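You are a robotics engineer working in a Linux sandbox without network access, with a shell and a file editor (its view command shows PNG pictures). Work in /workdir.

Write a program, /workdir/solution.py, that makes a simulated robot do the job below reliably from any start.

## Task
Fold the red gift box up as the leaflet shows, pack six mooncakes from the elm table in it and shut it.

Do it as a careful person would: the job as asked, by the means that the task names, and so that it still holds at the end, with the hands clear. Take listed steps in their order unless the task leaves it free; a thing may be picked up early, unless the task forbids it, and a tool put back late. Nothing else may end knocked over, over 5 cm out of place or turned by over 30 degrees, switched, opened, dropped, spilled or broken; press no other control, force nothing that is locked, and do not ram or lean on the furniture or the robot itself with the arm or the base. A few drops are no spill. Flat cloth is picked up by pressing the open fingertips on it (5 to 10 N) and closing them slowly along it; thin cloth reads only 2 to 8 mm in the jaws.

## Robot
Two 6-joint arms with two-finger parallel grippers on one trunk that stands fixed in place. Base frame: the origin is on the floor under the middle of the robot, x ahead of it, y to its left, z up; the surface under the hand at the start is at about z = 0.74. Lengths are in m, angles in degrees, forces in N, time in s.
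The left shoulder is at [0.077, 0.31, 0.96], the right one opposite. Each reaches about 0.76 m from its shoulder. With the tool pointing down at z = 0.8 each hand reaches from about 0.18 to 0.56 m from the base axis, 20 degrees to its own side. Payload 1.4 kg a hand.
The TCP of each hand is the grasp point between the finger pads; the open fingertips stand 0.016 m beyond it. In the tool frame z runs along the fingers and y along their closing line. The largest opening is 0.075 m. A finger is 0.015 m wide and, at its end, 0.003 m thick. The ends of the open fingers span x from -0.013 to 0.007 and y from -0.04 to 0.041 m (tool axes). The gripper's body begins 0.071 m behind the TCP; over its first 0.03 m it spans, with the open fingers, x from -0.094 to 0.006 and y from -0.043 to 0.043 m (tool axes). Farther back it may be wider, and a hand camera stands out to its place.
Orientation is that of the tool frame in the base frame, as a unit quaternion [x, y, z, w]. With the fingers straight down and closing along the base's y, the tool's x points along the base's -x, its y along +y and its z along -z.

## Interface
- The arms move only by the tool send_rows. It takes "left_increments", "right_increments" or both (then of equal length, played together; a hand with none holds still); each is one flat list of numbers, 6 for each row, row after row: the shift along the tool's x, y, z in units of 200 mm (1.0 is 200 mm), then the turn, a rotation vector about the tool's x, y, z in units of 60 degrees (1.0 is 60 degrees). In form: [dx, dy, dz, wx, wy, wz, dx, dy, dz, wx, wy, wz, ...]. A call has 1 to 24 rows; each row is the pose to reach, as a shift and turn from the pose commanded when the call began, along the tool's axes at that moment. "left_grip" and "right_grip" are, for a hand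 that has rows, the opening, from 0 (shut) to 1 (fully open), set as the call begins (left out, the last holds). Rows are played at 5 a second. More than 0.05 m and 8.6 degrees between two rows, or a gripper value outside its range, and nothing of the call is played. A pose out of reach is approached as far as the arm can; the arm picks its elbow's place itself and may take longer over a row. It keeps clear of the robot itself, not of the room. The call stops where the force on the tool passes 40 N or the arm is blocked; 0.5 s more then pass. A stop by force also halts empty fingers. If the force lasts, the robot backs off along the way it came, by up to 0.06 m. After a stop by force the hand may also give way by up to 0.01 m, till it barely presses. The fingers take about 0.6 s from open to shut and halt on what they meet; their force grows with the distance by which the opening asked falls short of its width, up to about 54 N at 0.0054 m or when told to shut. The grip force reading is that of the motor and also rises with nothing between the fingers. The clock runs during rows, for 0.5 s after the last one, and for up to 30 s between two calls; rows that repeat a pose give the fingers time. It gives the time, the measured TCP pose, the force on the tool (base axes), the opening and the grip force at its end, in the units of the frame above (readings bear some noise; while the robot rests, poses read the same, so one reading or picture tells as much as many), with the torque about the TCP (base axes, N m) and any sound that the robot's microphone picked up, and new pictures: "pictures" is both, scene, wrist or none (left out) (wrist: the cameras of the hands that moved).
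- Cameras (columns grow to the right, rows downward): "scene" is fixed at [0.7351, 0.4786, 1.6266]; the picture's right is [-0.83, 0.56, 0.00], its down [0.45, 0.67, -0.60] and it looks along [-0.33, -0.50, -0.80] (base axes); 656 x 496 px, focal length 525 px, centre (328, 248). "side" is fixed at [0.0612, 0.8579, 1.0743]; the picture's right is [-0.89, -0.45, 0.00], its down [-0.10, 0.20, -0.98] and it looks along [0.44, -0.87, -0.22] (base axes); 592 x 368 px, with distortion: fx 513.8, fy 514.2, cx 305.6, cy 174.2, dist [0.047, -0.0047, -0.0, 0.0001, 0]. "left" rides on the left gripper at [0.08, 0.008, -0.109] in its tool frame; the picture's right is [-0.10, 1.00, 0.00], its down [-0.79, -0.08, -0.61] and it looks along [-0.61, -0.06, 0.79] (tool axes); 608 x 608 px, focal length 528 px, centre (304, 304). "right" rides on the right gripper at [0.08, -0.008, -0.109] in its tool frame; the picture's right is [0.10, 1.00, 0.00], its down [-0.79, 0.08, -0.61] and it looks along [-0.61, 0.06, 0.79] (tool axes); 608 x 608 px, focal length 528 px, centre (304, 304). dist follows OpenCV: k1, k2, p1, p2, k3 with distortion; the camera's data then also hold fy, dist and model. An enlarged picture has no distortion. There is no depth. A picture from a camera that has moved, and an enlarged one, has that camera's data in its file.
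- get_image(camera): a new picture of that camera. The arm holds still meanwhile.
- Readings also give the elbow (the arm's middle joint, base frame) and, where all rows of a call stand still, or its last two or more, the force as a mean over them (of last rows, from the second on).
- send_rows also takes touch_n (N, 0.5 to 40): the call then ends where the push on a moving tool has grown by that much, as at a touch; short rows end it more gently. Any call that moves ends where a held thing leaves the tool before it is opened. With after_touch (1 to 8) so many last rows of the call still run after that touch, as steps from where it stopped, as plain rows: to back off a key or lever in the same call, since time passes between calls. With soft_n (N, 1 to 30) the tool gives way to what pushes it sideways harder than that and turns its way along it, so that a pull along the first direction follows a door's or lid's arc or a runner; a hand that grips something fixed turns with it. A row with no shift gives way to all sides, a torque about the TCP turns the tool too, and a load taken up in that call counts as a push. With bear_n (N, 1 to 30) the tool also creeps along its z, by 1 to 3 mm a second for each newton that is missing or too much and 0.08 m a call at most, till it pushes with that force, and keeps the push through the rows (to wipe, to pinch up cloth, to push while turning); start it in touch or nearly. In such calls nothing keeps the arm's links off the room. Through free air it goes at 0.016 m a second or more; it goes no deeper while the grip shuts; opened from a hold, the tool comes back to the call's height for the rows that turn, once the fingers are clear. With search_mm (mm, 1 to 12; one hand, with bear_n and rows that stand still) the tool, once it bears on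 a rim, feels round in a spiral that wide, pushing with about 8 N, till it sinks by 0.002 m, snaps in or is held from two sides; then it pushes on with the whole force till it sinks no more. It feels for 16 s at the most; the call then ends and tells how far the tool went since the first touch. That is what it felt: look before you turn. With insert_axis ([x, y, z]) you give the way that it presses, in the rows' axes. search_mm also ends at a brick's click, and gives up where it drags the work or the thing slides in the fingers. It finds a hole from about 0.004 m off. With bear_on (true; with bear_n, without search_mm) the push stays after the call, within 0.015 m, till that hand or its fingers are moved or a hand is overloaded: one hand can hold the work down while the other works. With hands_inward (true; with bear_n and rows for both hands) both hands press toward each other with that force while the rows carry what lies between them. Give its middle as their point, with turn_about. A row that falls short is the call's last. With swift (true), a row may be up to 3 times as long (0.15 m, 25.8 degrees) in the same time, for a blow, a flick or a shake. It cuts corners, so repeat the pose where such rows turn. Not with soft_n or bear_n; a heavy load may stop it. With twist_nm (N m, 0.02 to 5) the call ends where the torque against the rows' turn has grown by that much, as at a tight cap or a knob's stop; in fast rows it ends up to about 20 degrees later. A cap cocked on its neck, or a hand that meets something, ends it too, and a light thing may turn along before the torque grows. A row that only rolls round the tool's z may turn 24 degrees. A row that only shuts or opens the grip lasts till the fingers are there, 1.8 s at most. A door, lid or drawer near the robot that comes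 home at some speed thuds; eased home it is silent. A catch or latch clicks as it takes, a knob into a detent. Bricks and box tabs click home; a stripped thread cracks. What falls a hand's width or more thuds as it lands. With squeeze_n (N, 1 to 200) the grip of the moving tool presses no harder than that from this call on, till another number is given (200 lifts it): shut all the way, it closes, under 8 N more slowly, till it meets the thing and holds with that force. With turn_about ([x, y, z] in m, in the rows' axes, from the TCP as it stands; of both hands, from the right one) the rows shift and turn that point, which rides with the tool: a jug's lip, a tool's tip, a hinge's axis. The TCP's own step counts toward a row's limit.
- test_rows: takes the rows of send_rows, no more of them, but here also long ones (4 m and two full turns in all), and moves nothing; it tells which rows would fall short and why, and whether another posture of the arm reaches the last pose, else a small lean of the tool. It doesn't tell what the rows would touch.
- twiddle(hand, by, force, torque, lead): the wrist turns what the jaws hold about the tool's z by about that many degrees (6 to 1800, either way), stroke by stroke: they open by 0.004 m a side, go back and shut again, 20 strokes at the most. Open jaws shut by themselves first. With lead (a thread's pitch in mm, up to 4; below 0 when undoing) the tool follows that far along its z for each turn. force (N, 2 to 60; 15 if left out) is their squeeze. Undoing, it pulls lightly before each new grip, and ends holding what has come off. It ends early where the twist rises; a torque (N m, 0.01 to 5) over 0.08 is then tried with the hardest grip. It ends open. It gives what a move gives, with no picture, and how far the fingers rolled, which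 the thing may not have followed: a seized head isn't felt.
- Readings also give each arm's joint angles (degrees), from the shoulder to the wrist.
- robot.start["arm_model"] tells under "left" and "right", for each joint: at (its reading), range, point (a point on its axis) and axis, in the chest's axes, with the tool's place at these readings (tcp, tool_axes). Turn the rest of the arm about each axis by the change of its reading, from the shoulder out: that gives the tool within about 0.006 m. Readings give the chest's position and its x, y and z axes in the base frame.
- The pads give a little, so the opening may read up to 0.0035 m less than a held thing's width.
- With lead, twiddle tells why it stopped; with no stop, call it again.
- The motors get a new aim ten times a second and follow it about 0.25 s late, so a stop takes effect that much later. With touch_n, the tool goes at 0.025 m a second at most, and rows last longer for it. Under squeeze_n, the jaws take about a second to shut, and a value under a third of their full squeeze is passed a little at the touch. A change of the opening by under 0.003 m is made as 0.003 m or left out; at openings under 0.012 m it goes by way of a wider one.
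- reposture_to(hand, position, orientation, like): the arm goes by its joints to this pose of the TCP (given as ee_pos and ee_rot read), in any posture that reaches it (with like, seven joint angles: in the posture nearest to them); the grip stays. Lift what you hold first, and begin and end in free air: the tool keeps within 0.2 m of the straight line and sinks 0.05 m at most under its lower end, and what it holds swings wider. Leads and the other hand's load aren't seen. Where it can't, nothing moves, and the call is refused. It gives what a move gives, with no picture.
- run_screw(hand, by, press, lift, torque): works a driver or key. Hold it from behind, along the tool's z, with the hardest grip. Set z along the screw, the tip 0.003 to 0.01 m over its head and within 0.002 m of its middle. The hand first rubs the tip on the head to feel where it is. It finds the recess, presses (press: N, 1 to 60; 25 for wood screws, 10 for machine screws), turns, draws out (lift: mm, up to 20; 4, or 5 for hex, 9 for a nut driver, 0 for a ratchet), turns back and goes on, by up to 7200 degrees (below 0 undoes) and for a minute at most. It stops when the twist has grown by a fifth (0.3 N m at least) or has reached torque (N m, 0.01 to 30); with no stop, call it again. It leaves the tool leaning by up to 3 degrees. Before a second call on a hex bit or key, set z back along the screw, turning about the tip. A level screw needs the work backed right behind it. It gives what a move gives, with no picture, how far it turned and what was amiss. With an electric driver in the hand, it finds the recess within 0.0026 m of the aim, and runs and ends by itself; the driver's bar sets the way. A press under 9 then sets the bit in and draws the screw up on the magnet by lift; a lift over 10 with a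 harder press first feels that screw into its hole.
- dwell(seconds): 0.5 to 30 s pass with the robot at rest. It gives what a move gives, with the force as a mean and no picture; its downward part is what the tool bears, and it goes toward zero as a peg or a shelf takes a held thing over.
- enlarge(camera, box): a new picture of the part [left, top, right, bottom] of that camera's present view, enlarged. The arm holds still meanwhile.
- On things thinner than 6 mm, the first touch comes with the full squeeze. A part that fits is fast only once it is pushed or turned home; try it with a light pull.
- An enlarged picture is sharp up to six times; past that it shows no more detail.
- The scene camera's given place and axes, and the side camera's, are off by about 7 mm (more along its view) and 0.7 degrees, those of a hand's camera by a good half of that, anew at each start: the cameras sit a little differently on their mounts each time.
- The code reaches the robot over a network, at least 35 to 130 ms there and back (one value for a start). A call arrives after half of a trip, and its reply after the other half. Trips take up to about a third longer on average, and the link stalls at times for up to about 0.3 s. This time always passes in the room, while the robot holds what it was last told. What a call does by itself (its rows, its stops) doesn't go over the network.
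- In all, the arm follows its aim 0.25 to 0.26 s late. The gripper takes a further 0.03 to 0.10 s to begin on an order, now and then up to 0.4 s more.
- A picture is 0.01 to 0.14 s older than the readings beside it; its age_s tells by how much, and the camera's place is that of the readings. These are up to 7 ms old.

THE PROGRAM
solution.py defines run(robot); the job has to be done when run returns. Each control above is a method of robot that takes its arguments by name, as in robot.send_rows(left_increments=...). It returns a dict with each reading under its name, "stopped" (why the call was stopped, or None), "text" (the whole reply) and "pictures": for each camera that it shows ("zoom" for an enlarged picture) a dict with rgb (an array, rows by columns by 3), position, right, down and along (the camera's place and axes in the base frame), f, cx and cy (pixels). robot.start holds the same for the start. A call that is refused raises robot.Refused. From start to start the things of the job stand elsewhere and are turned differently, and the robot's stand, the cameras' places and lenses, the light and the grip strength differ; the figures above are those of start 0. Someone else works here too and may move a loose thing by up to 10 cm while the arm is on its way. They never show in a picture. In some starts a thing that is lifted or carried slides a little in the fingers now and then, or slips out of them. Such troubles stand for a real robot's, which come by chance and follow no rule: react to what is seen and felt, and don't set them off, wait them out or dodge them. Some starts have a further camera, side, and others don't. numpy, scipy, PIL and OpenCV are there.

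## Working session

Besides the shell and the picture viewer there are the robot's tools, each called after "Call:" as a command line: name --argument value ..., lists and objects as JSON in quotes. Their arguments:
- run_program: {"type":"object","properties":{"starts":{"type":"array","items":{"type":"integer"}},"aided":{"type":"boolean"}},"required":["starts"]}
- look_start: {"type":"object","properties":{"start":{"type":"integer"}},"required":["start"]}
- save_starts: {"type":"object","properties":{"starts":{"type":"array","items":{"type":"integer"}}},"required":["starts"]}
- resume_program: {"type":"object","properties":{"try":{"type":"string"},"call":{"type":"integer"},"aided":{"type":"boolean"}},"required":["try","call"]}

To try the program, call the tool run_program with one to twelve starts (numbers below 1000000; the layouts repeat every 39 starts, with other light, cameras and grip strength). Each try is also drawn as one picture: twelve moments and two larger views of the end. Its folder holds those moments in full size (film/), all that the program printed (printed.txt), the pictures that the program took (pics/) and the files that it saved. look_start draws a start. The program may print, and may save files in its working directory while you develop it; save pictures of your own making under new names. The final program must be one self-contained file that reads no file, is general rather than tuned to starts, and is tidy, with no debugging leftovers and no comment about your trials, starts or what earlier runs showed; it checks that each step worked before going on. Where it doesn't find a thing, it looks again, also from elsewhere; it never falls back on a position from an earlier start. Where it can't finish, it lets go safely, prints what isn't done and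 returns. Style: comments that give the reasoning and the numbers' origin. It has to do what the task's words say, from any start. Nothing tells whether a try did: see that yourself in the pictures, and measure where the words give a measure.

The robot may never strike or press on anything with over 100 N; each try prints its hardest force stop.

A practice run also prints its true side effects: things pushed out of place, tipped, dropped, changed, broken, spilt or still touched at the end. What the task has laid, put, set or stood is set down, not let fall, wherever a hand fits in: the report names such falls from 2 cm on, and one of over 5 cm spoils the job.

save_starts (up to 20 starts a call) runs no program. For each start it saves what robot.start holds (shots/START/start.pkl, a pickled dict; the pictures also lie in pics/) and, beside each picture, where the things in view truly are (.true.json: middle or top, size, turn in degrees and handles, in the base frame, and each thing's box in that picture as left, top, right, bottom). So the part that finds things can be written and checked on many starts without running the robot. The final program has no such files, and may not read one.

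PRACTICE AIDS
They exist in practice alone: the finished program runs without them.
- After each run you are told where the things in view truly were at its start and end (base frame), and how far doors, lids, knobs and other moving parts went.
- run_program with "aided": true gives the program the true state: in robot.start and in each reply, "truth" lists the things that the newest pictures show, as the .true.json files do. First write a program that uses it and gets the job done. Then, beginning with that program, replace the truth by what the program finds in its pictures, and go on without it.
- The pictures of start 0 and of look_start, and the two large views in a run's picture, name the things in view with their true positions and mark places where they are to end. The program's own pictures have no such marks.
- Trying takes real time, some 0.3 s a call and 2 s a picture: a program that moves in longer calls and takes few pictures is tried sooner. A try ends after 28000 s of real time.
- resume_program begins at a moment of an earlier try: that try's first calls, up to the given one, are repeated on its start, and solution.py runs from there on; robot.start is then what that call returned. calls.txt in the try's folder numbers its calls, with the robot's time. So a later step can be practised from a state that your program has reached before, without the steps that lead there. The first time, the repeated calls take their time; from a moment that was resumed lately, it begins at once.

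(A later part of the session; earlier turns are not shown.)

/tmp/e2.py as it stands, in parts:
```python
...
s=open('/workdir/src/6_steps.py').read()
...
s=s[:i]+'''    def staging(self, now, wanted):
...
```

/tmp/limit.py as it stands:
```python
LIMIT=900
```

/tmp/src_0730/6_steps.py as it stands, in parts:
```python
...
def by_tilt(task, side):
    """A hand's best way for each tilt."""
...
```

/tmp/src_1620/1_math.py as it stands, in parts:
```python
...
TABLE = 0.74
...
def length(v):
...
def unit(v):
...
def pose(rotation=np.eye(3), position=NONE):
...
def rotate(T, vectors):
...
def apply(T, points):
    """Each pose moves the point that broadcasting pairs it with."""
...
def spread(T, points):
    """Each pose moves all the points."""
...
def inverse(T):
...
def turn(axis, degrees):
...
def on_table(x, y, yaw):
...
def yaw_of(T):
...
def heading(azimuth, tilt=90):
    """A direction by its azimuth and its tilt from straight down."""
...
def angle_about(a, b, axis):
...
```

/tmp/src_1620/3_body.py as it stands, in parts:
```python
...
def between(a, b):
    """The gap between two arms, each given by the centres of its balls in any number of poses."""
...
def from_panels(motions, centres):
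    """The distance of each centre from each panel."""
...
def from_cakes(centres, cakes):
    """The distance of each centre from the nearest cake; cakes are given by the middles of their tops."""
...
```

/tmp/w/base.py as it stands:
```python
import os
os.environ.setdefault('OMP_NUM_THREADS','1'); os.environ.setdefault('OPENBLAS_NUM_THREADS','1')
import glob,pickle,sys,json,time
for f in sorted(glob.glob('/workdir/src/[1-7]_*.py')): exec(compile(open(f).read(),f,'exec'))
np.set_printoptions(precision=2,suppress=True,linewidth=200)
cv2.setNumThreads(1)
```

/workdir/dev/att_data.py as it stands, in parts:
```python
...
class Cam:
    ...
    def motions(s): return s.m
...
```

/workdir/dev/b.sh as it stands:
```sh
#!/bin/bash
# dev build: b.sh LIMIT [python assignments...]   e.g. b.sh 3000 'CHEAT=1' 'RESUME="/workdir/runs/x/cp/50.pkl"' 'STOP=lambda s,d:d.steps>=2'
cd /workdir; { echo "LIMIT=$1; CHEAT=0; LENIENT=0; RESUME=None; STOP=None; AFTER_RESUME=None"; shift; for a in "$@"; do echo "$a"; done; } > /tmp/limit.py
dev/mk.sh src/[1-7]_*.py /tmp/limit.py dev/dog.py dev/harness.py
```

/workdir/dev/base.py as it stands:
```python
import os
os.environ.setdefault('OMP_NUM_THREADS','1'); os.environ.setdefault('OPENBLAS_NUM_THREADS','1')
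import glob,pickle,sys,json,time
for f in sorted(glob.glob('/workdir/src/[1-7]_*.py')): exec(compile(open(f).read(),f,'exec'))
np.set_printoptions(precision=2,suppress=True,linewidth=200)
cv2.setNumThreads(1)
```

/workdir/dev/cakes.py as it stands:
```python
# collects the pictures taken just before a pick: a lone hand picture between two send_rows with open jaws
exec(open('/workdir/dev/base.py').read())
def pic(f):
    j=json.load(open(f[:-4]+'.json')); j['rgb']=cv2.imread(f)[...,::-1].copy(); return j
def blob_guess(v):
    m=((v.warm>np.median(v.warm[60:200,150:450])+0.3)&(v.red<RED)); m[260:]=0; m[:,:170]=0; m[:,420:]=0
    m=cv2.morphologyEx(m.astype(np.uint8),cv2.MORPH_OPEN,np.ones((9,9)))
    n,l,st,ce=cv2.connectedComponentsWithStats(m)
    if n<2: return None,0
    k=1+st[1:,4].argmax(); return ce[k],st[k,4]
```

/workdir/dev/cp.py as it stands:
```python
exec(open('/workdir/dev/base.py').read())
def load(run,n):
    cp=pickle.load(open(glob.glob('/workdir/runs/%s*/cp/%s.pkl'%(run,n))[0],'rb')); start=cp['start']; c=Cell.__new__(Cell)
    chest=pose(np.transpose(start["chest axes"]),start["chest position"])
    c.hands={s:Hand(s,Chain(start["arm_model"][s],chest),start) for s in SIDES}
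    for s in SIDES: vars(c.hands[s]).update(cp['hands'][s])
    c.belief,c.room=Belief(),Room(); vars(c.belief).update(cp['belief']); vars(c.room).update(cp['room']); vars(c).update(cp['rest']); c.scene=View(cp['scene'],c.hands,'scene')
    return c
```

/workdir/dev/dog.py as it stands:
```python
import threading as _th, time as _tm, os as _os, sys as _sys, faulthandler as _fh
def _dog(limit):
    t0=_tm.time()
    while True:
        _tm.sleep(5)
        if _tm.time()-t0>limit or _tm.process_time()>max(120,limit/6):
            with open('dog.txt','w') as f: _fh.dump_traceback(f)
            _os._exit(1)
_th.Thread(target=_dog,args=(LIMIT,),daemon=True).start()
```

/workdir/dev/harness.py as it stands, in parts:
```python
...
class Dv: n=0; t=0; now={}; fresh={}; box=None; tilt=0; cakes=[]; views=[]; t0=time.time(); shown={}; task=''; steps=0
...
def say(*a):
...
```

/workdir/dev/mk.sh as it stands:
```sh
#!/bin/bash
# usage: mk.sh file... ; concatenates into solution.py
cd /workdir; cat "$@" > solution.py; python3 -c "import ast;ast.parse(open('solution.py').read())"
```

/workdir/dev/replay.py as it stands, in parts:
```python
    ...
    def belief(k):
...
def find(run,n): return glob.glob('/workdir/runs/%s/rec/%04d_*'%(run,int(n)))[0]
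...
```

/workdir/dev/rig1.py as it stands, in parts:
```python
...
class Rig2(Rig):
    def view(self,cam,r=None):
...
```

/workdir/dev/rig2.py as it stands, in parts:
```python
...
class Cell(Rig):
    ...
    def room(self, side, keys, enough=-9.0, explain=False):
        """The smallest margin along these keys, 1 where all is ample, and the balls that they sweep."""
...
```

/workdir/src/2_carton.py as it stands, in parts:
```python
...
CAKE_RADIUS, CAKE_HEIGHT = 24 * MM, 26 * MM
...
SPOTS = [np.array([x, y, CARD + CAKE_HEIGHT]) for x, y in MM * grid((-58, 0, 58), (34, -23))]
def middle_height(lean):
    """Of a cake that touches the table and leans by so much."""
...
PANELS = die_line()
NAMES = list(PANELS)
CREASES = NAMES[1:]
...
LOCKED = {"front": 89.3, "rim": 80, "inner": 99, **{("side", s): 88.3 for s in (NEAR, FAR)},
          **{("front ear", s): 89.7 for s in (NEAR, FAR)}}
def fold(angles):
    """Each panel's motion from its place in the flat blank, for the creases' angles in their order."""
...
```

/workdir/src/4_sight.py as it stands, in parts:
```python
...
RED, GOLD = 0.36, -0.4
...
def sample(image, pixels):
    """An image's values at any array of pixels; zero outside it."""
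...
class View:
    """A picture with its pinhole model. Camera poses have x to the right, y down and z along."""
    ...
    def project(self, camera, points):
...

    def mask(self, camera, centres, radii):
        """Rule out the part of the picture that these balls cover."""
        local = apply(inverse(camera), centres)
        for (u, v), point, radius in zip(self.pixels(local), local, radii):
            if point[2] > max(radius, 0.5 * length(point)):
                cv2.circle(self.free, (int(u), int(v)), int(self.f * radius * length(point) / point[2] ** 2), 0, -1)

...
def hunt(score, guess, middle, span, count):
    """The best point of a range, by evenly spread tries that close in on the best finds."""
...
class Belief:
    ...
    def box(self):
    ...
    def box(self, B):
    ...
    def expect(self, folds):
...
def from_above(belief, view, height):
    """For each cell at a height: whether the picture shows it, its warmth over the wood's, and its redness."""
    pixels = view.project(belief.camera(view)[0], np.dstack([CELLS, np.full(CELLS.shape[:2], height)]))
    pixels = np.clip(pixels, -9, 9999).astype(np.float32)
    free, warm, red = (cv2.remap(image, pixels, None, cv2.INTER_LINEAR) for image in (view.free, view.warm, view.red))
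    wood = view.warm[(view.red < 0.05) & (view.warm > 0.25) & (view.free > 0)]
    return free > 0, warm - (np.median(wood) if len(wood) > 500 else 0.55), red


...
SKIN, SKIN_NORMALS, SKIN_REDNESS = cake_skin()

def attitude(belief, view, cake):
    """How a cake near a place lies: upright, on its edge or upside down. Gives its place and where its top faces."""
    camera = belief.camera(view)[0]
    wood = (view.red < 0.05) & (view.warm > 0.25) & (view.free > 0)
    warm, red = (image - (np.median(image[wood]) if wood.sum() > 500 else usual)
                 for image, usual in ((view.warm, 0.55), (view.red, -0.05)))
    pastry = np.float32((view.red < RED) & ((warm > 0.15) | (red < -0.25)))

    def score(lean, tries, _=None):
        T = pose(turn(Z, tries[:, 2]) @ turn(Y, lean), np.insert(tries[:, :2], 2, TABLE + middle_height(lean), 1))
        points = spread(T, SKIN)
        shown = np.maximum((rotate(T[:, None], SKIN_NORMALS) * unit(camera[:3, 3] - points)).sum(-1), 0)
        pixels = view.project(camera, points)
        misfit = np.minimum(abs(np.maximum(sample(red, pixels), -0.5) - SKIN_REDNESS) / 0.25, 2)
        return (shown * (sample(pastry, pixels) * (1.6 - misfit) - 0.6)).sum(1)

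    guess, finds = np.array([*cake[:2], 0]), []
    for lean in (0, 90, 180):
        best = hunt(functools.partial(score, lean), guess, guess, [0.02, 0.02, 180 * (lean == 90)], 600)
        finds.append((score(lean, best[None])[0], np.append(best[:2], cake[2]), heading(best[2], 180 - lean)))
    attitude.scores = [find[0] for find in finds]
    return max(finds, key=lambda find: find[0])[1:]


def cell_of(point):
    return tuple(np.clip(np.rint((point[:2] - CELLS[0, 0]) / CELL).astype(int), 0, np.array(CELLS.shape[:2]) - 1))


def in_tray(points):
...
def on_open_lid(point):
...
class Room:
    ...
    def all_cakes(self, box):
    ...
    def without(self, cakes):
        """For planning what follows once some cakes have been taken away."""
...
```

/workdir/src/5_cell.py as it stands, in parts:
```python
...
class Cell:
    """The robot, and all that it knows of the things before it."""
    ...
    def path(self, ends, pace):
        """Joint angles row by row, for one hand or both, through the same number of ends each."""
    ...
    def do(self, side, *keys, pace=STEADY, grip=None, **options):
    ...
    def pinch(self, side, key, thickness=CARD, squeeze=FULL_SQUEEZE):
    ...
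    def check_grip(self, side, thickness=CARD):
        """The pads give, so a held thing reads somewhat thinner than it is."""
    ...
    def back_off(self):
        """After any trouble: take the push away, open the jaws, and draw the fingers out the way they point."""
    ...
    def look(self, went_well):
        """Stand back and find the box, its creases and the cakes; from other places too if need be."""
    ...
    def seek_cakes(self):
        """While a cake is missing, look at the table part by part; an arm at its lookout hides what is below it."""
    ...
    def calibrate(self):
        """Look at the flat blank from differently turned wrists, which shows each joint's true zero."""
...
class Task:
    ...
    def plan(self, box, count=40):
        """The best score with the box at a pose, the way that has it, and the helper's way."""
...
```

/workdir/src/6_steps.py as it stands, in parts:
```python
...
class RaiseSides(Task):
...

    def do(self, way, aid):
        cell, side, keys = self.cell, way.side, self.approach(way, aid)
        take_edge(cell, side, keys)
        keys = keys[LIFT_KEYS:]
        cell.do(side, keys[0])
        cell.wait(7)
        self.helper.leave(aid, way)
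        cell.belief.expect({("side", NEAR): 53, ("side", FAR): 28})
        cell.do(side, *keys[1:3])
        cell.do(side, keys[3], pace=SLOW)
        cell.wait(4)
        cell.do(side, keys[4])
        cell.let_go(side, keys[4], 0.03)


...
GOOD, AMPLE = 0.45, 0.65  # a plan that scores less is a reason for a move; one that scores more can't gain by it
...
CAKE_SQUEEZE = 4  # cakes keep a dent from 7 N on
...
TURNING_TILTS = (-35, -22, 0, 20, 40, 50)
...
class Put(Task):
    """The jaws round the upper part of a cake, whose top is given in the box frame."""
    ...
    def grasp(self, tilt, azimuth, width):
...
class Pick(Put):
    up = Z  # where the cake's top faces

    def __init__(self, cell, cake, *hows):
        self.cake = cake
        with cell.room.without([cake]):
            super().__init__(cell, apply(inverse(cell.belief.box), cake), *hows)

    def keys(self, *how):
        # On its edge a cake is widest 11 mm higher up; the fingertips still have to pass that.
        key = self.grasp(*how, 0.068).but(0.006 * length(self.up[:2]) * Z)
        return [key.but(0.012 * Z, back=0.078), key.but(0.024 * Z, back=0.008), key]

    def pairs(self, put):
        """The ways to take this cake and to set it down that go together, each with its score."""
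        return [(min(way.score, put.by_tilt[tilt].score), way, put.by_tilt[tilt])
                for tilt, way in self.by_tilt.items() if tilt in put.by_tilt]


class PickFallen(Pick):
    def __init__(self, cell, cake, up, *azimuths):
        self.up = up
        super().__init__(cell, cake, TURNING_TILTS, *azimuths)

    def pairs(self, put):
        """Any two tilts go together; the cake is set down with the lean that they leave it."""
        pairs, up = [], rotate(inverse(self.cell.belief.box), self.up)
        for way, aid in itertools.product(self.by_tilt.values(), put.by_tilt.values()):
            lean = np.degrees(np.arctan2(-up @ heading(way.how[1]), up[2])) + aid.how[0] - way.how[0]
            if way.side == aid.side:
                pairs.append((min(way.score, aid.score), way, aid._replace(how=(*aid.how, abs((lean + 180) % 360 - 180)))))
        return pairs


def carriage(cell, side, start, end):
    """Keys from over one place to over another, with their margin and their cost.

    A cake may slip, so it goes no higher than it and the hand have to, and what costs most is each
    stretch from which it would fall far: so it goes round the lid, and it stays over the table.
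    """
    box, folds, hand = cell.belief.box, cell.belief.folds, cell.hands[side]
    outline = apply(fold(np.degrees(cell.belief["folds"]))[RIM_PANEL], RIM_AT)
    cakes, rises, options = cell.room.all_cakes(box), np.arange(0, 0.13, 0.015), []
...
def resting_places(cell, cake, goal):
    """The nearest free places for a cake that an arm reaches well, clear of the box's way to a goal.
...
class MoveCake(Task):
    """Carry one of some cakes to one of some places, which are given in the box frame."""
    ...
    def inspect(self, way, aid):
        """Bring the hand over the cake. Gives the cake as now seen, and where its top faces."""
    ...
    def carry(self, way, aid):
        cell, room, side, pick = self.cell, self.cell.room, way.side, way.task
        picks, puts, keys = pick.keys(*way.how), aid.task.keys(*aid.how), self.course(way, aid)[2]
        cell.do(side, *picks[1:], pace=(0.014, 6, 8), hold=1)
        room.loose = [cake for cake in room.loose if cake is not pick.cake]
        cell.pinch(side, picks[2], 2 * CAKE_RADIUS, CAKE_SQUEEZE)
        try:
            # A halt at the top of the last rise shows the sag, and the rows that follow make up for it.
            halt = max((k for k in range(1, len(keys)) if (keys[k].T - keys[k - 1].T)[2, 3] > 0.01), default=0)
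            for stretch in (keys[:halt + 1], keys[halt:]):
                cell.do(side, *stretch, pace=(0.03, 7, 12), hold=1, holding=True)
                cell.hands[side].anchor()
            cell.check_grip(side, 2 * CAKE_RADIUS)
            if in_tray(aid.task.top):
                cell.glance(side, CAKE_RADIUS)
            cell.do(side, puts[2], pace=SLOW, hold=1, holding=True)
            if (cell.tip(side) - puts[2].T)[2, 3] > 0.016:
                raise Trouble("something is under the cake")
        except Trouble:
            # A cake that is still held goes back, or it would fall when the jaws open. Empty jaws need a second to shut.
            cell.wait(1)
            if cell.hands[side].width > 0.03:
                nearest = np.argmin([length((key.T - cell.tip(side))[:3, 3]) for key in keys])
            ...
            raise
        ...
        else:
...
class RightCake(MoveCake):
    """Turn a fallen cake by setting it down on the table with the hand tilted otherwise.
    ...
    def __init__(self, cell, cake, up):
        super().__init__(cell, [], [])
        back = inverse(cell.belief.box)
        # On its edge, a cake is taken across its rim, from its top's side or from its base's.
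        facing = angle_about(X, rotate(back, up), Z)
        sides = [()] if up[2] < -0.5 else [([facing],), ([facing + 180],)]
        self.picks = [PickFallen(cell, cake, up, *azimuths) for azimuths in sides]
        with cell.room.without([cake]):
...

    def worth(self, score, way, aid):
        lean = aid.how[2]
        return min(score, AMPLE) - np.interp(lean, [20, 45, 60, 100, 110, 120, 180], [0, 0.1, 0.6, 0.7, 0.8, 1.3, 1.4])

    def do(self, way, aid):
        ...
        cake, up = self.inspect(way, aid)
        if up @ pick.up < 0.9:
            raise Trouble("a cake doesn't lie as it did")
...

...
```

```bash
cd /workdir; cat > /tmp/t.py <<'E'
exec(open('/workdir/dev/cakes.py').read())
D=pickle.load(open('/tmp/att.pkl','rb'))
# on-edge cake in the tray of 130/203
for f,u in (('598_zoom',(222/360,187/360)),('609_zoom',(178/290,152/290)),('599_left',(170/360,50/360))):
    v=View(pic('/workdir/runs/130_start203/pics/%s.png'%f),{},'x'); c=np.array(u)*max(v.size)
    ray=v.given[:3,:3]@np.r_[(c-v.centre)/v.f,1]; p=v.given[:3,3]+ray*(TABLE+.026-v.given[2,3])/ray[2]
    wood=(v.red<0.05)&(v.warm>0.25); B=on_table(0,0,164); B[:2,3]=p[:2]-rotate(B,SPOTS[5])[:2]
    D.append(dict(tag='tray '+f,lean=90,T=v.given,box=B,m=B@fold(np.array([{**LOCKED}.get(n,0) for n in CREASES],float)),c=p,f=v.f,centre=v.centre,red=v.red,warm=v.warm,free=v.free,wood=(np.median(v.warm[wood]),np.median(v.red[wood]))))
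def scores(o,miss=0.6,tol=0.25,size=0.0,side=-0.1,wide=2):
    camera=o['T']; warm,red=o['warm']-o['wood'][0],o['red']-o['wood'][1]; card=o['tag'].startswith('tray')
    pastry=np.float32((o['red']<RED)&((warm>0.15)|(red<-0.25)|card))
    rim=SKIN_NORMALS[:,2]==0
    exp=np.where(rim&card&(SKIN[:,2]<-.002),side,SKIN_REDNESS); t=np.where(rim&card&(SKIN[:,2]<-.002),wide*tol,tol)
    def score(lean,tries,_=None):
        T=pose(turn(Z,tries[:,2])@turn(Y,lean),np.insert(tries[:,:2],2,TABLE+middle_height(lean),1)); points=spread(T,SKIN)
        shown=np.maximum((rotate(T[:,None],SKIN_NORMALS)*unit(camera[:3,3]-points)).sum(-1),0)
        L=apply(inverse(camera),points); px=o['f']*L[...,:2]/L[...,2:]+o['centre']
        misfit=np.minimum(abs(np.maximum(sample(red,px),-0.5)-exp)/t,2)
        return (shown*(sample(pastry,px)*(1+miss-misfit)-miss-size)).sum(1)
    g=np.r_[o['c'][:2],0]
    return np.array([score(l,hunt(functools.partial(score,l),g,g,[.015,.015,180*(l==90)],300)[None])[0] for l in (0,90,180)])
D=[o for k,o in enumerate(D) if o['lean'] or k%2]
for kw in (dict(),dict(size=.4),dict(size=.4,tol=.2),dict(size=.5,miss=1),dict(size=.4,side=0,wide=3),dict(size=.6,miss=.3)):
    S=[scores(o,**kw) for o in D]; print(kw)
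    for kind in ('table','tray'):
        for lean in (0,90,180):
            k=lean//90; m=np.array([s[k]-np.delete(s,k).max() for o,s in zip(D,S) if o['lean']==lean and o['tag'].startswith(kind)])
            print('   ',kind,lean,np.sort(m)[:7].round(),'med %.0f'%np.median(m))
E
timeout 560 python3 /tmp/t.py
```

```text
{}
    table 0 [13. 16. 17. 17. 18. 18. 19.] med 28
    table 90 [ 8. 12. 13. 16. 19. 33. 34.] med 16
    table 180 [7.] med 7
    tray 0 [-17. -17. -16. -15. -11. -10.  -9.] med 16
    tray 90 [ 7.  7. 15.] med 7
    tray 180 [-14. -13.   8.   9.  16.] med 8
{'size': 0.4}
    table 0 [ 4.  5.  8.  9.  9. 10. 11.] med 27
    table 90 [10. 15. 16. 16. 24. 41. 43.] med 16
    table 180 [7.] med 7
    tray 0 [-17. -16. -16. -16. -11. -10.  -9.] med 12
    tray 90 [18. 19. 22.] med 19
    tray 180 [-14. -13.   3.   9.  15.] med 3
{'size': 0.4, 'tol': 0.2}
    table 0 [ 3.  7.  7.  9.  9.  9. 11.] med 25
    table 90 [10. 14. 14. 17. 25. 45. 47.] med 17
    table 180 [8.] med 8
    tray 0 [-16. -16. -16. -13. -10. -10.  -9.] med 12
    tray 90 [22. 23. 23.] med 23
    tray 180 [-13. -12.   2.   6.  14.] med 2
{'size': 0.5, 'miss': 1}
    table 0 [-4. -1.  2.  3.  4.  4.  7.] med 28
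    table 90 [ 9. 18. 20. 23. 28. 49. 52.] med 23
    table 180 [9.] med 9
    tray 0 [-22. -21. -19. -16. -14. -14. -12.] med 10
    tray 90 [20. 21. 26.] med 21
    tray 180 [-19. -19.   0.   9.  17.] med 0
{'size': 0.4, 'side': 0, 'wide': 3}
    table 0 [ 4.  5.  8.  9.  9. 10. 11.] med 27
    table 90 [10. 15. 16. 16. 24. 41. 43.] med 16
    table 180 [7.] med 7
    tray 0 [-18. -17. -16. -15. -11. -10.  -9.] med 11
    tray 90 [18. 18. 21.] med 18
    tray 180 [-13. -13.   3.   9.  15.] med 3
{'size': 0.6, 'miss': 0.3}
    table 0 [2. 4. 5. 6. 6. 7. 9.] med 21
    table 90 [ 9. 12. 12. 13. 23. 38. 41.] med 13
    table 180 [6.] med 6
    tray 0 [-14. -13. -13. -12.  -9.  -8.  -8.] med 9
    tray 90 [21. 22. 23.] med 22
    tray 180 [-10. -10.  -1.   5.  11.] med -1
```

```bash
cd /workdir; python3 - <<'E'
s=open('/tmp/t.py').read()
s=s.replace("    def score(lean","""    free=o['free'].copy()
    for M,panel in zip(o['m'],PANELS.values()):
        if np.prod(apply(inverse(M),[camera[:3,3],o['c']-.01*Z])[:,2])<0:
            L=apply(inverse(camera)@M,np.insert(panel[3],2,0,1)); cv2.fillPoly(free,[np.clip(o['f']*L[:,:2]/np.maximum(L[:,2:],1e-3)+o['centre'],-9999,9999).astype(np.int32)],0)
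    def score(lean""").replace("return (shown*(","return (shown*sample(free,px)*(")
s=s.replace("for kw in (dict(),dict(size=.4),dict(size=.4,tol=.2),dict(size=.5,miss=1),dict(size=.4,side=0,wide=3),dict(size=.6,miss=.3)):","for kw in (dict(),dict(size=.2),dict(size=.2,side=-.5,wide=1),dict(size=.2,miss=1.2),dict(size=.35,tol=.3)):")
s+="""    bad=sorted((s[o['lean']//90]-np.delete(s,o['lean']//90).max(),o['tag'],o['lean'],s) for o,s in zip(D,S))[:6]
for b in bad: print(*b)
ims=[cv2.resize([o for o,s in zip(D,S) if s is b[3]][0]['rgb'][...,::-1].copy(),(250,250)) for b in bad]; cv2.imwrite('/workdir/view/a.png',np.hstack(ims))
"""
open('/tmp/t.py','w').write(s)
E
timeout 560 python3 /tmp/t.py
```

```text
{}
    table 0 [13. 16. 17. 17. 18. 18. 19.] med 28
    table 90 [ 8. 12. 13. 16. 19. 33. 34.] med 16
    table 180 [7.] med 7
    tray 0 [-8. -5. -3. -3. -3. -3. -2.] med 16
    tray 90 [ 5.  8. 10.] med 8
    tray 180 [-4. -3.  8.  9. 16.] med 8
{'size': 0.2}
    table 0 [ 8. 11. 12. 13. 13. 14. 16.] med 28
    table 90 [ 9. 14. 14. 16. 22. 37. 39.] med 16
    table 180 [8.] med 8
    tray 0 [-5. -1.  0.  0.  1.  1.  1.] med 16
    tray 90 [ 3. 13. 15.] med 13
    tray 180 [ 1.  2.  5. 10. 16.] med 5
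{'size': 0.2, 'side': -0.5, 'wide': 1}
    table 0 [ 8. 11. 12. 13. 13. 14. 16.] med 28
    table 90 [ 9. 14. 14. 16. 22. 37. 39.] med 16
    table 180 [8.] med 8
    tray 0 [2. 3. 3. 3. 4. 4. 4.] med 15
    tray 90 [ 1. 13. 13.] med 13
    tray 180 [ 2.  3.  9. 12. 13.] med 9
{'size': 0.2, 'miss': 1.2}
    table 0 [ 3.  4.  8.  8.  9.  9. 13.] med 33
    table 90 [ 7. 16. 19. 24. 26. 46. 48.] med 24
    table 180 [10.] med 10
    tray 0 [-3.  3.  3.  3.  4.  4.  4.] med 15
    tray 90 [ 1. 14. 16.] med 14
    tray 180 [ 5.  7.  9. 12. 22.] med 9
{'size': 0.35, 'tol': 0.3}
    table 0 [ 5.  6.  8.  8. 10. 10. 13.] med 27
    table 90 [ 6. 13. 14. 18. 20. 36. 37.] med 18
    table 180 [8.] med 8
    tray 0 [-3.  2.  2.  2.  2.  2.  2.] med 13
    tray 90 [ 2. 13. 14.] med 13
    tray 180 [ 4.  4.  4. 10. 17.] med 4
-3.217365271787523 tray 128_start153/rec/0511_look.pkl right 0 [ 14.22  17.44 -31.46]
1.7263253406941388 tray 128_start147/rec/0466_look.pkl left 0 [ 20.19  18.47 -19.99]
1.8366219407860012 tray 128_start154/rec/0445_look.pkl left 0 [ 15.94  14.1  -14.92]
1.9367570915051502 tray 599_left 90 [ 10.27  12.2  -11.92]
2.0707166360159412 tray 128_start153/rec/0511_look.pkl scene 0 [  8.67   6.6  -36.94]
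2.178244962923781 tray 128_start153/rec/0511_look.pkl right 0 [ 15.26  13.08 -26.69]Traceback (most recent call last):
  File "/tmp/t.py", line 35, in <module>
    ims=[cv2.resize([o for o,s in zip(D,S) if s is b[3]][0]['rgb'][...,::-1].copy(),(250,250)) for b in bad]; cv2.imwrite('/workdir/view/a.png',np.hstack(ims))
                    ~~~~~~~~~~~~~~~~~~~~~~~~~~~~~~~~~~~~~~~^^^^^^^
KeyError: 'rgb'
```

View /workdir/view/a.png

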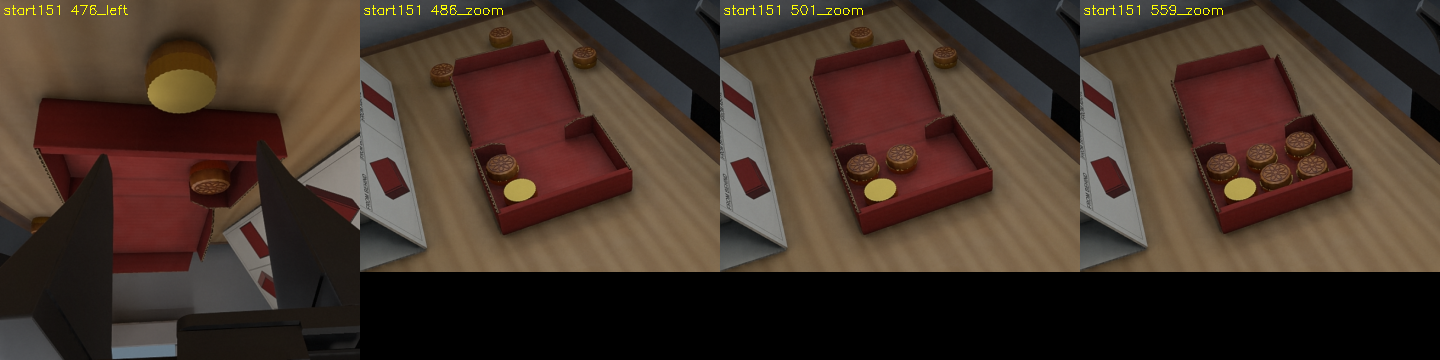

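```bash
cd /workdir; cat > /tmp/e.py <<'E'
import sys; sys.path.insert(0,'/workdir/dev'); from ed import *
between(4,'''def attitude(belief, view, cake):''','''def cell_of(point):''','''def attitude(belief, view, cake):
    """Whether a cake near a place is upright, on its edge or upside down. Gives its place and where its top faces."""
    camera, free = belief.camera(view)[0], view.free.copy()
    for motion, (*_, outline) in zip(belief.motions(), PANELS.values()):
        if np.prod(apply(inverse(motion), [camera[:3, 3], cake - 0.01 * Z])[:, 2]) < 0:
            corners = view.project(camera, apply(motion, np.insert(outline, 2, 0, 1)))
            cv2.fillPoly(free, [np.clip(corners, -9999, 9999).astype(np.int32)], 0)
    warm, red = view.warm - view.of_wood(view.warm, 0.55), view.red - view.of_wood(view.red, -0.05)
    pastry = np.float32((view.red < RED) & ((warm > 0.15) | (red < -0.25) | in_tray(apply(inverse(belief.box), cake))))

    def score(lean, tries, _=None):
        """Each point that shows counts 0.8 if it has its colour, down to -1.2 if it has another part's."""
        T = pose(turn(Z, tries[:, 2]) @ turn(Y, lean), np.insert(tries[:, :2], 2, TABLE + middle_height(lean), 1))
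        points = spread(T, SKIN)
        pixels = view.project(camera, points)
        shown = np.maximum((rotate(T[:, None], SKIN_NORMALS) * unit(camera[:3, 3] - points)).sum(-1), 0)
        misfit = np.minimum(abs(np.maximum(sample(red, pixels), -0.5) - SKIN_REDNESS) / 0.25, 2)
        return (shown * sample(free, pixels) * (sample(pastry, pixels) * (1.6 - misfit) - 0.8)).sum(1)

    guess, finds = np.array([*cake[:2], 0]), []
    for lean, doubt in ((0, 0), (90, 4), (180, 1)):  # it takes some points' evidence to call a cake fallen
        best = hunt(functools.partial(score, lean), guess, guess, [0.018, 0.018, 180 * (lean == 90)], 600)
        finds.append((score(lean, best[None])[0] - doubt, np.append(best[:2], cake[2]), heading(best[2], 180 - lean)))
    attitude.scores = [find[0] for find in finds]
    return max(finds, key=lambda find: find[0])[1:]


''')
sub(4,'''    wood = view.warm[(view.red < 0.05) & (view.warm > 0.25) & (view.free > 0)]
    return free > 0, warm - (np.median(wood) if len(wood) > 500 else 0.55), red''','''    return free > 0, warm - view.of_wood(view.warm, 0.55), red''')
sub(4,'''    def mask(self, camera, centres, radii):''','''    def of_wood(self, image, usual):
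        """The table's warmth or redness in this picture's light."""
        wood = image[(self.red < 0.05) & (self.warm > 0.25) & (self.free > 0)]
        return np.median(wood) if len(wood) > 500 else usual

    def mask(self, camera, centres, radii):''')
E
python3 /tmp/e.py; cat > /tmp/t.py <<'E'
exec(open('/workdir/dev/cp.py').read())
rng=np.random.default_rng(int(sys.argv[1]))
cps=[('128_start151',426),('127_start136',487)]+[(os.path.basename(d),sorted(int(os.path.basename(f)[:-4]) for f in glob.glob(d+'/cp/*.pkl'))[-6]) for d in sorted(glob.glob('/workdir/runs/128_start14*'))]
for k in range(22):
    run,n=cps[k%len(cps)]; c=load(run,n); box=c.belief.box
    while True:
        l=np.r_[rng.uniform(-.2,.2),rng.uniform(-.22,.42),.026]; cake=apply(box,l)
        if cake[0]>c.room.edge+.03 and cake[1]>c.room.end+.04 and from_cakes(cake[None],c.room.all_cakes(box))[0]>.03 and from_panels(c.belief.motions()[[i for i,nm in enumerate(NAMES) if nm not in ('floor','back','lid')]],cake[None]-.012*Z).min()>.03 and cdist(cake[None],c.room.leaflet).min()>.06 and not c.room.packed[:0]: break
    if on_open_lid(l): c.belief.expect({'back':0,'lid':5})
    c.room.loose.append(cake); az=rng.uniform(0,360); up=heading(az) if k%3 else -Z
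    t=time.process_time(); r=RightCake(c,cake,up); s,way,aid=r.plan(box,16)
    print(run[4:],(l[:2]*1000).round(),'lid' if on_open_lid(l) else 'tray' if in_tray(l) else '','az %.0f'%az if k%3 else 'down','-> %.2f'%s,*((way.side,np.round(way.how),np.round(aid.how)) if way else ()),len(r.puts),'%.1fs'%(time.process_time()-t))
E
(python3 /tmp/t.py 1 > /tmp/o1 & python3 /tmp/t.py 2 > /tmp/o2; wait; cat /tmp/o1 /tmp/o2)
```

```text
Traceback (most recent call last):
  File "/tmp/t.py", line 8, in <module>
    if cake[0]>c.room.edge+.03 and cake[1]>c.room.end+.04 and from_cakes(cake[None],c.room.all_cakes(box))[0]>.03 and from_panels(c.belief.motions()[[i for i,nm in enumerate(NAMES) if nm not in ('floor','back','lid')]],cake[None]-.012*Z).min()>.03 and cdist(cake[None],c.room.leaflet).min()>.06 and not c.room.packed[:0]: break
                                                                                                                      ~~~~~~~~~~~^^^^^^^^^^^^^^^^^^^^^^^^^^^^^^^^^^^^^^^^^^^^^^^^^^^^^^^^^^^^^^^^^^^^^^^^^^^^^^^^^^^^^^^^^^^^^^^^^^^^^^^^^^^^
  File "/workdir/src/3_body.py", line 75, in from_panels
    return np.hypot(np.maximum(beside(local), 0), np.maximum(abs(local[..., 2] - CARD / 2) - CARD / 2, 0))
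                               ~~~~~~^^^^^^^
  File "/workdir/src/2_carton.py", line 100, in beside
    beyond = planes[..., :2] @ local[..., :2].swapaxes(-1, -2) - planes[..., 2:]
             ~~~~~~~~~~~~~~~~^~~~~~~~~~~~~~~~~~~~~~~~~~~~~~~~~
ValueError: operands could not be broadcast together with remapped shapes [original->remapped]: (15,8,2)->(15,newaxis,newaxis) (12,2,1)->(12,newaxis,newaxis)  and requested shape (8,1)
Traceback (most recent call last):
  File "/tmp/t.py", line 8, in <module>
    if cake[0]>c.room.edge+.03 and cake[1]>c.room.end+.04 and from_cakes(cake[None],c.room.all_cakes(box))[0]>.03 and from_panels(c.belief.motions()[[i for i,nm in enumerate(NAMES) if nm not in ('floor','back','lid')]],cake[None]-.012*Z).min()>.03 and cdist(cake[None],c.room.leaflet).min()>.06 and not c.room.packed[:0]: break
                                                                                                                      ~~~~~~~~~~~^^^^^^^^^^^^^^^^^^^^^^^^^^^^^^^^^^^^^^^^^^^^^^^^^^^^^^^^^^^^^^^^^^^^^^^^^^^^^^^^^^^^^^^^^^^^^^^^^^^^^^^^^^^^
  File "/workdir/src/3_body.py", line 75, in from_panels
    return np.hypot(np.maximum(beside(local), 0), np.maximum(abs(local[..., 2] - CARD / 2) - CARD / 2, 0))
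                               ~~~~~~^^^^^^^
  File "/workdir/src/2_carton.py", line 100, in beside
    beyond = planes[..., :2] @ local[..., :2].swapaxes(-1, -2) - planes[..., 2:]
             ~~~~~~~~~~~~~~~~^~~~~~~~~~~~~~~~~~~~~~~~~~~~~~~~~
ValueError: operands could not be broadcast together with remapped shapes [original->remapped]: (15,8,2)->(15,newaxis,newaxis) (12,2,1)->(12,newaxis,newaxis)  and requested shape (8,1)
```

```bash
cd /workdir; python3 - <<'E'
s=open('/tmp/t.py').read()
s=s.replace("from_panels(c.belief.motions()[[i for i,nm in enumerate(NAMES) if nm not in ('floor','back','lid')]],cake[None]-.012*Z).min()","from_panels(c.belief.motions(),cake[None]-.012*Z)[[i for i,nm in enumerate(NAMES) if nm not in ('floor','back','lid')]].min()")
open('/tmp/t.py','w').write(s)
E
(timeout 500 python3 /tmp/t.py 1 > /tmp/o1 & timeout 500 python3 /tmp/t.py 2 > /tmp/o2; wait; cat /tmp/o1 /tmp/o2)
```

```text
start151 [131.  42.]  down -> 0.04 left [50 75] [-35.  90.  95.] 8 3.5s
start136 [-189.  262.]  az 194 -> 0.68 right [ 50. 202.] [-22. 105.  18.] 8 3.5s
start145 [-68. 285.]  az 109 -> 0.95 right [  0. 118.] [-35. 105.  55.] 8 3.2s
start146 [ -19. -134.]  down -> 0.72 left [ 50 120] [-35. 270.  95.] 8 2.9s
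start147 [ -6. 408.]  az 346 -> 0.72 right [  0. 175.] [ 50. 105.  40.] 8 3.7s
start148 [ -89. -117.]  az 349 -> -0.20 left [ 20. 178.] [ 50. 180.  60.] 8 2.8s
start149 [   6. -146.]  down -> 0.72 left [ 50 105] [-35. 285.  95.] 8 2.9s
start151 [ 167. -195.]  az 190 -> 0.95 left [  0. 199.] [-35.  90.  55.] 8 4.1s
start136 [ -16. -180.]  az 231 -> 0.95 left [ 20. 239.] [-35. 270.  35.] 8 3.1s
start145 [141. 159.]  down -> 0.72 left [ 50 105] [-22.  90. 108.] 8 3.5s
start146 [  4. 262.]  az 53 -> 0.46 right [  50. -118.] [ 50. 270.  90.] 8 3.0s
start147 [128. 217.]  az 283 -> -1.13 right [  0. 112.] [ 50. 285.  40.] 8 3.3s
start148 [-123.  294.]  down -> 0.72 right [-22 105] [ 50. 240. 108.] 8 3.1s
start149 [-197.  193.]  az 259 -> 0.13 right [ 40. 268.] [-22. 285.  28.] 8 3.6s
start151 [134. -40.]  az 77 -> -0.78 left [50. 86.] [-35. 255.   5.] 8 3.8s
start136 [ 56. 295.]  down -> 0.72 right [-22 135] [ 50. 135. 108.] 8 4.0s
start145 [-140.   89.]  az 322 -> 0.72 right [ 40. 151.] [ 50. 285.  80.] 8 4.4s
start146 [-31. 157.] lid az 9 -> 0.72 right [   0. -163.] [ 50. 240.  40.] 8 3.7s
start147 [ 69. 368.]  down -> 0.69 right [-22 120] [ 50. 270. 108.] 8 3.7s
start148 [-102.  272.]  az 76 -> 0.56 right [ 0. 85.] [-35.  75.  55.] 8 3.4s
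start149 [ 133. -180.]  az 297 -> 0.72 left [  0. 126.] [50. 90. 40.] 8 3.1s
start151 [-73. 222.] lid down -> 0.58 right [ 50 225] [-35. 105.  95.] 8 4.5s
start151 [ 126. -161.]  down -> 0.72 left [-35 240] [ 50. 120.  95.] 8 3.9s
start136 [-178.  -44.]  az 237 -> 0.65 right [ 50. 245.] [  0. 105.  40.] 8 3.5s
start145 [  25. -124.]  az 156 -> 0.65 left [ 40. 165.] [-35. 255.  15.] 8 3.2s
start146 [ 53. 399.]  down -> 0.67 right [ 40 120] [-35.  60. 105.] 8 3.3s
start147 [-62. 107.] lid az 321 -> -0.50 right [  0. 150.] [ 50. 210.  40.] 8 4.0s
start148 [  78. -151.]  az 38 -> 0.72 left [ -22. -134.] [ 50. 240.  18.] 8 3.0s
start149 [  7. 160.] lid down -> 0.72 right [ 50 150] [-35.  75.  95.] 8 3.5s
start151 [-25. 351.]  az 221 -> 0.90 right [ 40. 230.] [-22. 135.  28.] 8 3.6s
start136 [132.  99.]  az 249 -> 0.72 left [ 0. 78.] [50. 90. 40.] 8 3.9s
start145 [-114. -156.]  down -> 0.72 left [-35 285] [ 50. 180.  95.] 8 3.3s
start146 [ 37. 270.]  az 147 -> -1.04 right [ 50. 155.] [-22. 105.  18.] 8 3.2s
start147 [-122. -110.]  az 65 -> -0.13 left [  20. -106.] [ 50. 120.  60.] 8 2.8s
start148 [  42. -148.]  down -> 0.72 left [ 50 225] [-35. 270.  95.] 8 3.0s
start149 [ 133. -156.]  az 162 -> 0.95 left [  0. 171.] [-35. 300.  55.] 8 2.9s
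start151 [ -5. 177.] lid az 181 -> 0.95 right [ 40. 190.] [-35. 285.  15.] 8 3.7s
start136 [ 30. 175.] lid down -> 0.72 right [-22 285] [ 50. 135. 108.] 8 3.6s
start145 [186. -75.]  az 248 -> 0.36 left [ 0. 77.] [50. 75. 40.] 8 4.1s
start146 [  22. -193.]  az 107 -> 0.72 left [-22. -65.] [ 50. 120.  18.] 8 2.9s
start147 [-195.  -30.]  down -> 0.72 left [ 50 120] [-35. 285.  95.] 8 3.9s
start148 [ 131. -149.]  az 21 -> 0.72 left [ -22. -151.] [ 50. 240.  18.] 8 3.2s
start149 [ -73. -189.]  az 140 -> 1.02 left [ 50. 149.] [-22. 270.  18.] 8 3.0s
start151 [-54. 115.] lid down -> 0.72 right [ 50 300] [-22. 285. 108.] 8 4.5s
```

```bash
cd /workdir; cat > /tmp/e.py <<'E'
import sys; sys.path.insert(0,'/workdir/dev'); from ed import *
between(6,'''class PickFallen(Pick):''','''def carriage(''','''class PickFallen(Pick):
    def __init__(self, cell, cake, up, *azimuths):
        self.up = rotate(inverse(cell.belief.box), up)
        super().__init__(cell, cake, TURNING_TILTS, *azimuths)

    def pairs(self, put):
        """Any two tilts go together; the cake is set down with the lean that they leave it."""
        pairs = []
        for way, aid in itertools.product(self.by_tilt.values(), put.by_tilt.values()):
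            if way.side == aid.side:
                up = rotate(put.grasp(*aid.how, 0).T @ inverse(self.grasp(*way.how, 0).T), self.up)
                lean = np.degrees(np.arctan2(length(up[:2]), up[2]))
                pairs.append((min(way.score, aid.score), way, aid._replace(how=(*aid.how, lean))))
        return pairs


''')
sub(6,'''    up = Z  # where the cake's top faces
''','''    up = Z  # where the cake's top faces, in the box frame
''')
between(6,'''        super().__init__(cell, [], [])
''','''        with cell.room.without([cake]):
            self.puts = [Put(cell, place, TURNING''','''        super().__init__(cell, [], [])
        self.up, facing = up, angle_about(X, up, Z) - yaw_of(cell.belief.box)
        # On its edge, a cake is taken across its rim, or by its faces only to get it where there is room for that.
        choices = [()] if up[2] < -0.5 else [([facing + by],) for by in (0, 90, 180, 270)]
        self.picks = [PickFallen(cell, cake, up, *azimuths) for azimuths in choices]
''')
between(6,'''        lean = aid.how[2]
''','''    def do(self, way, aid):
        pick = way.task
''','''        """A lean near one of those at which the cake tips the other way is hardly a gain."""
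        left = np.interp(aid.how[2], [20, 45, 60, 100, 110, 120, 180], [0, 0.1, 0.6, 0.7, 0.8, 1.3, 1.4])
        return min(score, AMPLE, 3 * score - 0.4) - left

''')
sub(6,"if up @ pick.up < 0.9:","if up @ self.up < 0.9:")
sub(6,'''        cell.pinch(side, picks[2], 2 * CAKE_RADIUS, CAKE_SQUEEZE)''','''        span = CAKE_HEIGHT if abs(pick.up @ picks[2].T[:3, 1]) > 0.7 else 2 * CAKE_RADIUS
        cell.pinch(side, picks[2], span, CAKE_SQUEEZE)''')
sub(6,'''            cell.check_grip(side, 2 * CAKE_RADIUS)''','''            cell.check_grip(side, span)''')
sub(6,'''cell.hands[side].width > 0.03:''','''cell.hands[side].width > 0.6 * span:''')
E
python3 /tmp/e.py; (timeout 500 python3 /tmp/t.py 1 > /tmp/o1 & timeout 500 python3 /tmp/t.py 2 > /tmp/o2; wait; cat /tmp/o1 /tmp/o2 | awk '{for(i=1;i<=NF;i++) if($i=="->" && $(i+1)<0.62) print}'; cat /tmp/o1 /tmp/o2 | grep -v down | grep -cE "([6-9][0-9])\.\] 8")
```

```text
start151 [131.  42.]  down -> 0.04 left [50 75] [-35.  90.  95.] 8 3.8s
start146 [  4. 262.]  az 53 -> 0.46 right [  50. -118.] [ 50. 270.  90.] 8 3.8s
start147 [128. 217.]  az 283 -> -0.12 left [20. 22.] [ 50. 165.  90.] 8 4.6s
start148 [-102.  272.]  az 76 -> 0.56 right [ 0. 85.] [-35.  75.  55.] 8 3.8s
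start151 [-73. 222.] lid down -> 0.58 right [ 50 225] [-35. 105.  95.] 8 5.1s
start146 [ 37. 270.]  az 147 -> 0.32 right [ 50. 245.] [-22. 105.  90.] 8 3.8s
start147 [-122. -110.]  az 65 -> -0.01 left [ 20. 164.] [ 50. 120.  90.] 8 3.5s
start145 [186. -75.]  az 248 -> 0.36 left [   0. -283.] [50. 75. 40.] 8 4.8s
9
```

```bash
cd /workdir; cat > dev/exp_fall.py <<'E'
class Wrong(RightCake):
    def __init__(s,cell,cake,up,want):
        s.want=want
        if up[2]>.5:
            MoveCake.__init__(s,cell,[],[]); s.up=up; s.picks=[PickFallen(cell,cake,up)]
            with cell.room.without([cake]): s.puts=[Put(cell,p,TURNING_TILTS) for p in resting_places(cell,cake,cell.belief.box)]
        else: RightCake.__init__(s,cell,cake,up)
    def worth(s,score,way,aid): return min(score,AMPLE,3*score-.4)-abs(aid.how[2]-s.want)/60
    def do(s,way,aid):
        cake,up=s.inspect(way,aid); way.task.cake,way.task.top=cake,apply(inverse(s.cell.belief.box),cake); s.carry(way,aid)
def run(robot):
    cell=Cell(robot); cell.calibrate(); room=cell.room
    _att=attitude
    def att(b,v,c):
        r=_att(b,v,c); t=min((t for t in Dv.last.get('truth',[]) if t['name']=='mooncake'),key=lambda t:length(np.array(t['centre'][:2])-c[:2]),default=None)
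        say('    attitude',r[1].round(1).tolist(),np.array(att.scores),'truth',t and ((r[0][:2]-t['centre'][:2])*1000,t['centre'][2],t.get('tilt'))); Dv.up=r[1]; return r
    globals()['attitude']=att
    def step(task):
        s,way,aid=task.plan(cell.belief.box,16)
        try:
            if s<-.3: say('no plan',s)
            else: task.do(way,aid)
        except Trouble: cell.back_off()
        cell.look(True)
    last=lambda p: min(room.loose,key=lambda c:length(c-p))
    done=[]
    for want in ((90,),(90,180),(90,)):
        free=[c for c in room.loose if all(length(c-d)>.03 for d in done)]
        cake=min(free,key=lambda c:abs(length(abs(c[:2])-[.06,.3])-.36)); up=Z; say('== spoil',want,cake*1000)
        for w in want:
            task=Wrong(cell,cake,up,w); s,way,aid=task.plan(cell.belief.box,16)
            if s<0: say('cannot spoil',s); break
            up=rotate(cell.belief.box@aid.task.grasp(*aid.how[:2],0).T@inverse(way.task.grasp(*way.how,0).T),way.task.up); up=unit(up*[1,1,0])
            p=apply(cell.belief.box,aid.task.top)
            try: task.do(way,aid)
            except Trouble: cell.back_off()
            if w==want[-1]: room.loose=[c for c in room.loose if length(c-p)>.04]
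            cell.look(True)
            if not any(length(c-p)<.06 for c in room.loose): say('LOST, seeking'); cell.seek_cakes()
            cake=last(p)
        for k in range(4):
            others=[c.copy() for c in room.loose if c is not cake]
            task=MoveCake(cell,[cake],resting_places(cell,cake,cell.belief.box)); s,way,aid=task.plan(cell.belief.box)
            if s<-.3: say('no plan',s); break
            try:
                c2,up=task.inspect(way,aid)
                if up[2]>.5: say('== upright after',k); cake=c2; break
                task.do(way,aid)
            except Trouble: cell.back_off()
            cell.look(True)
            if room.missing: say('missing, seeking'); cell.seek_cakes()
            cake=max(room.loose,key=lambda c:min(length(c-o) for o in others))
        done.append(cake.copy())
E
dev/b.sh 1500 "$(cat dev/exp_fall.py)"
```

```text
(no output)
```

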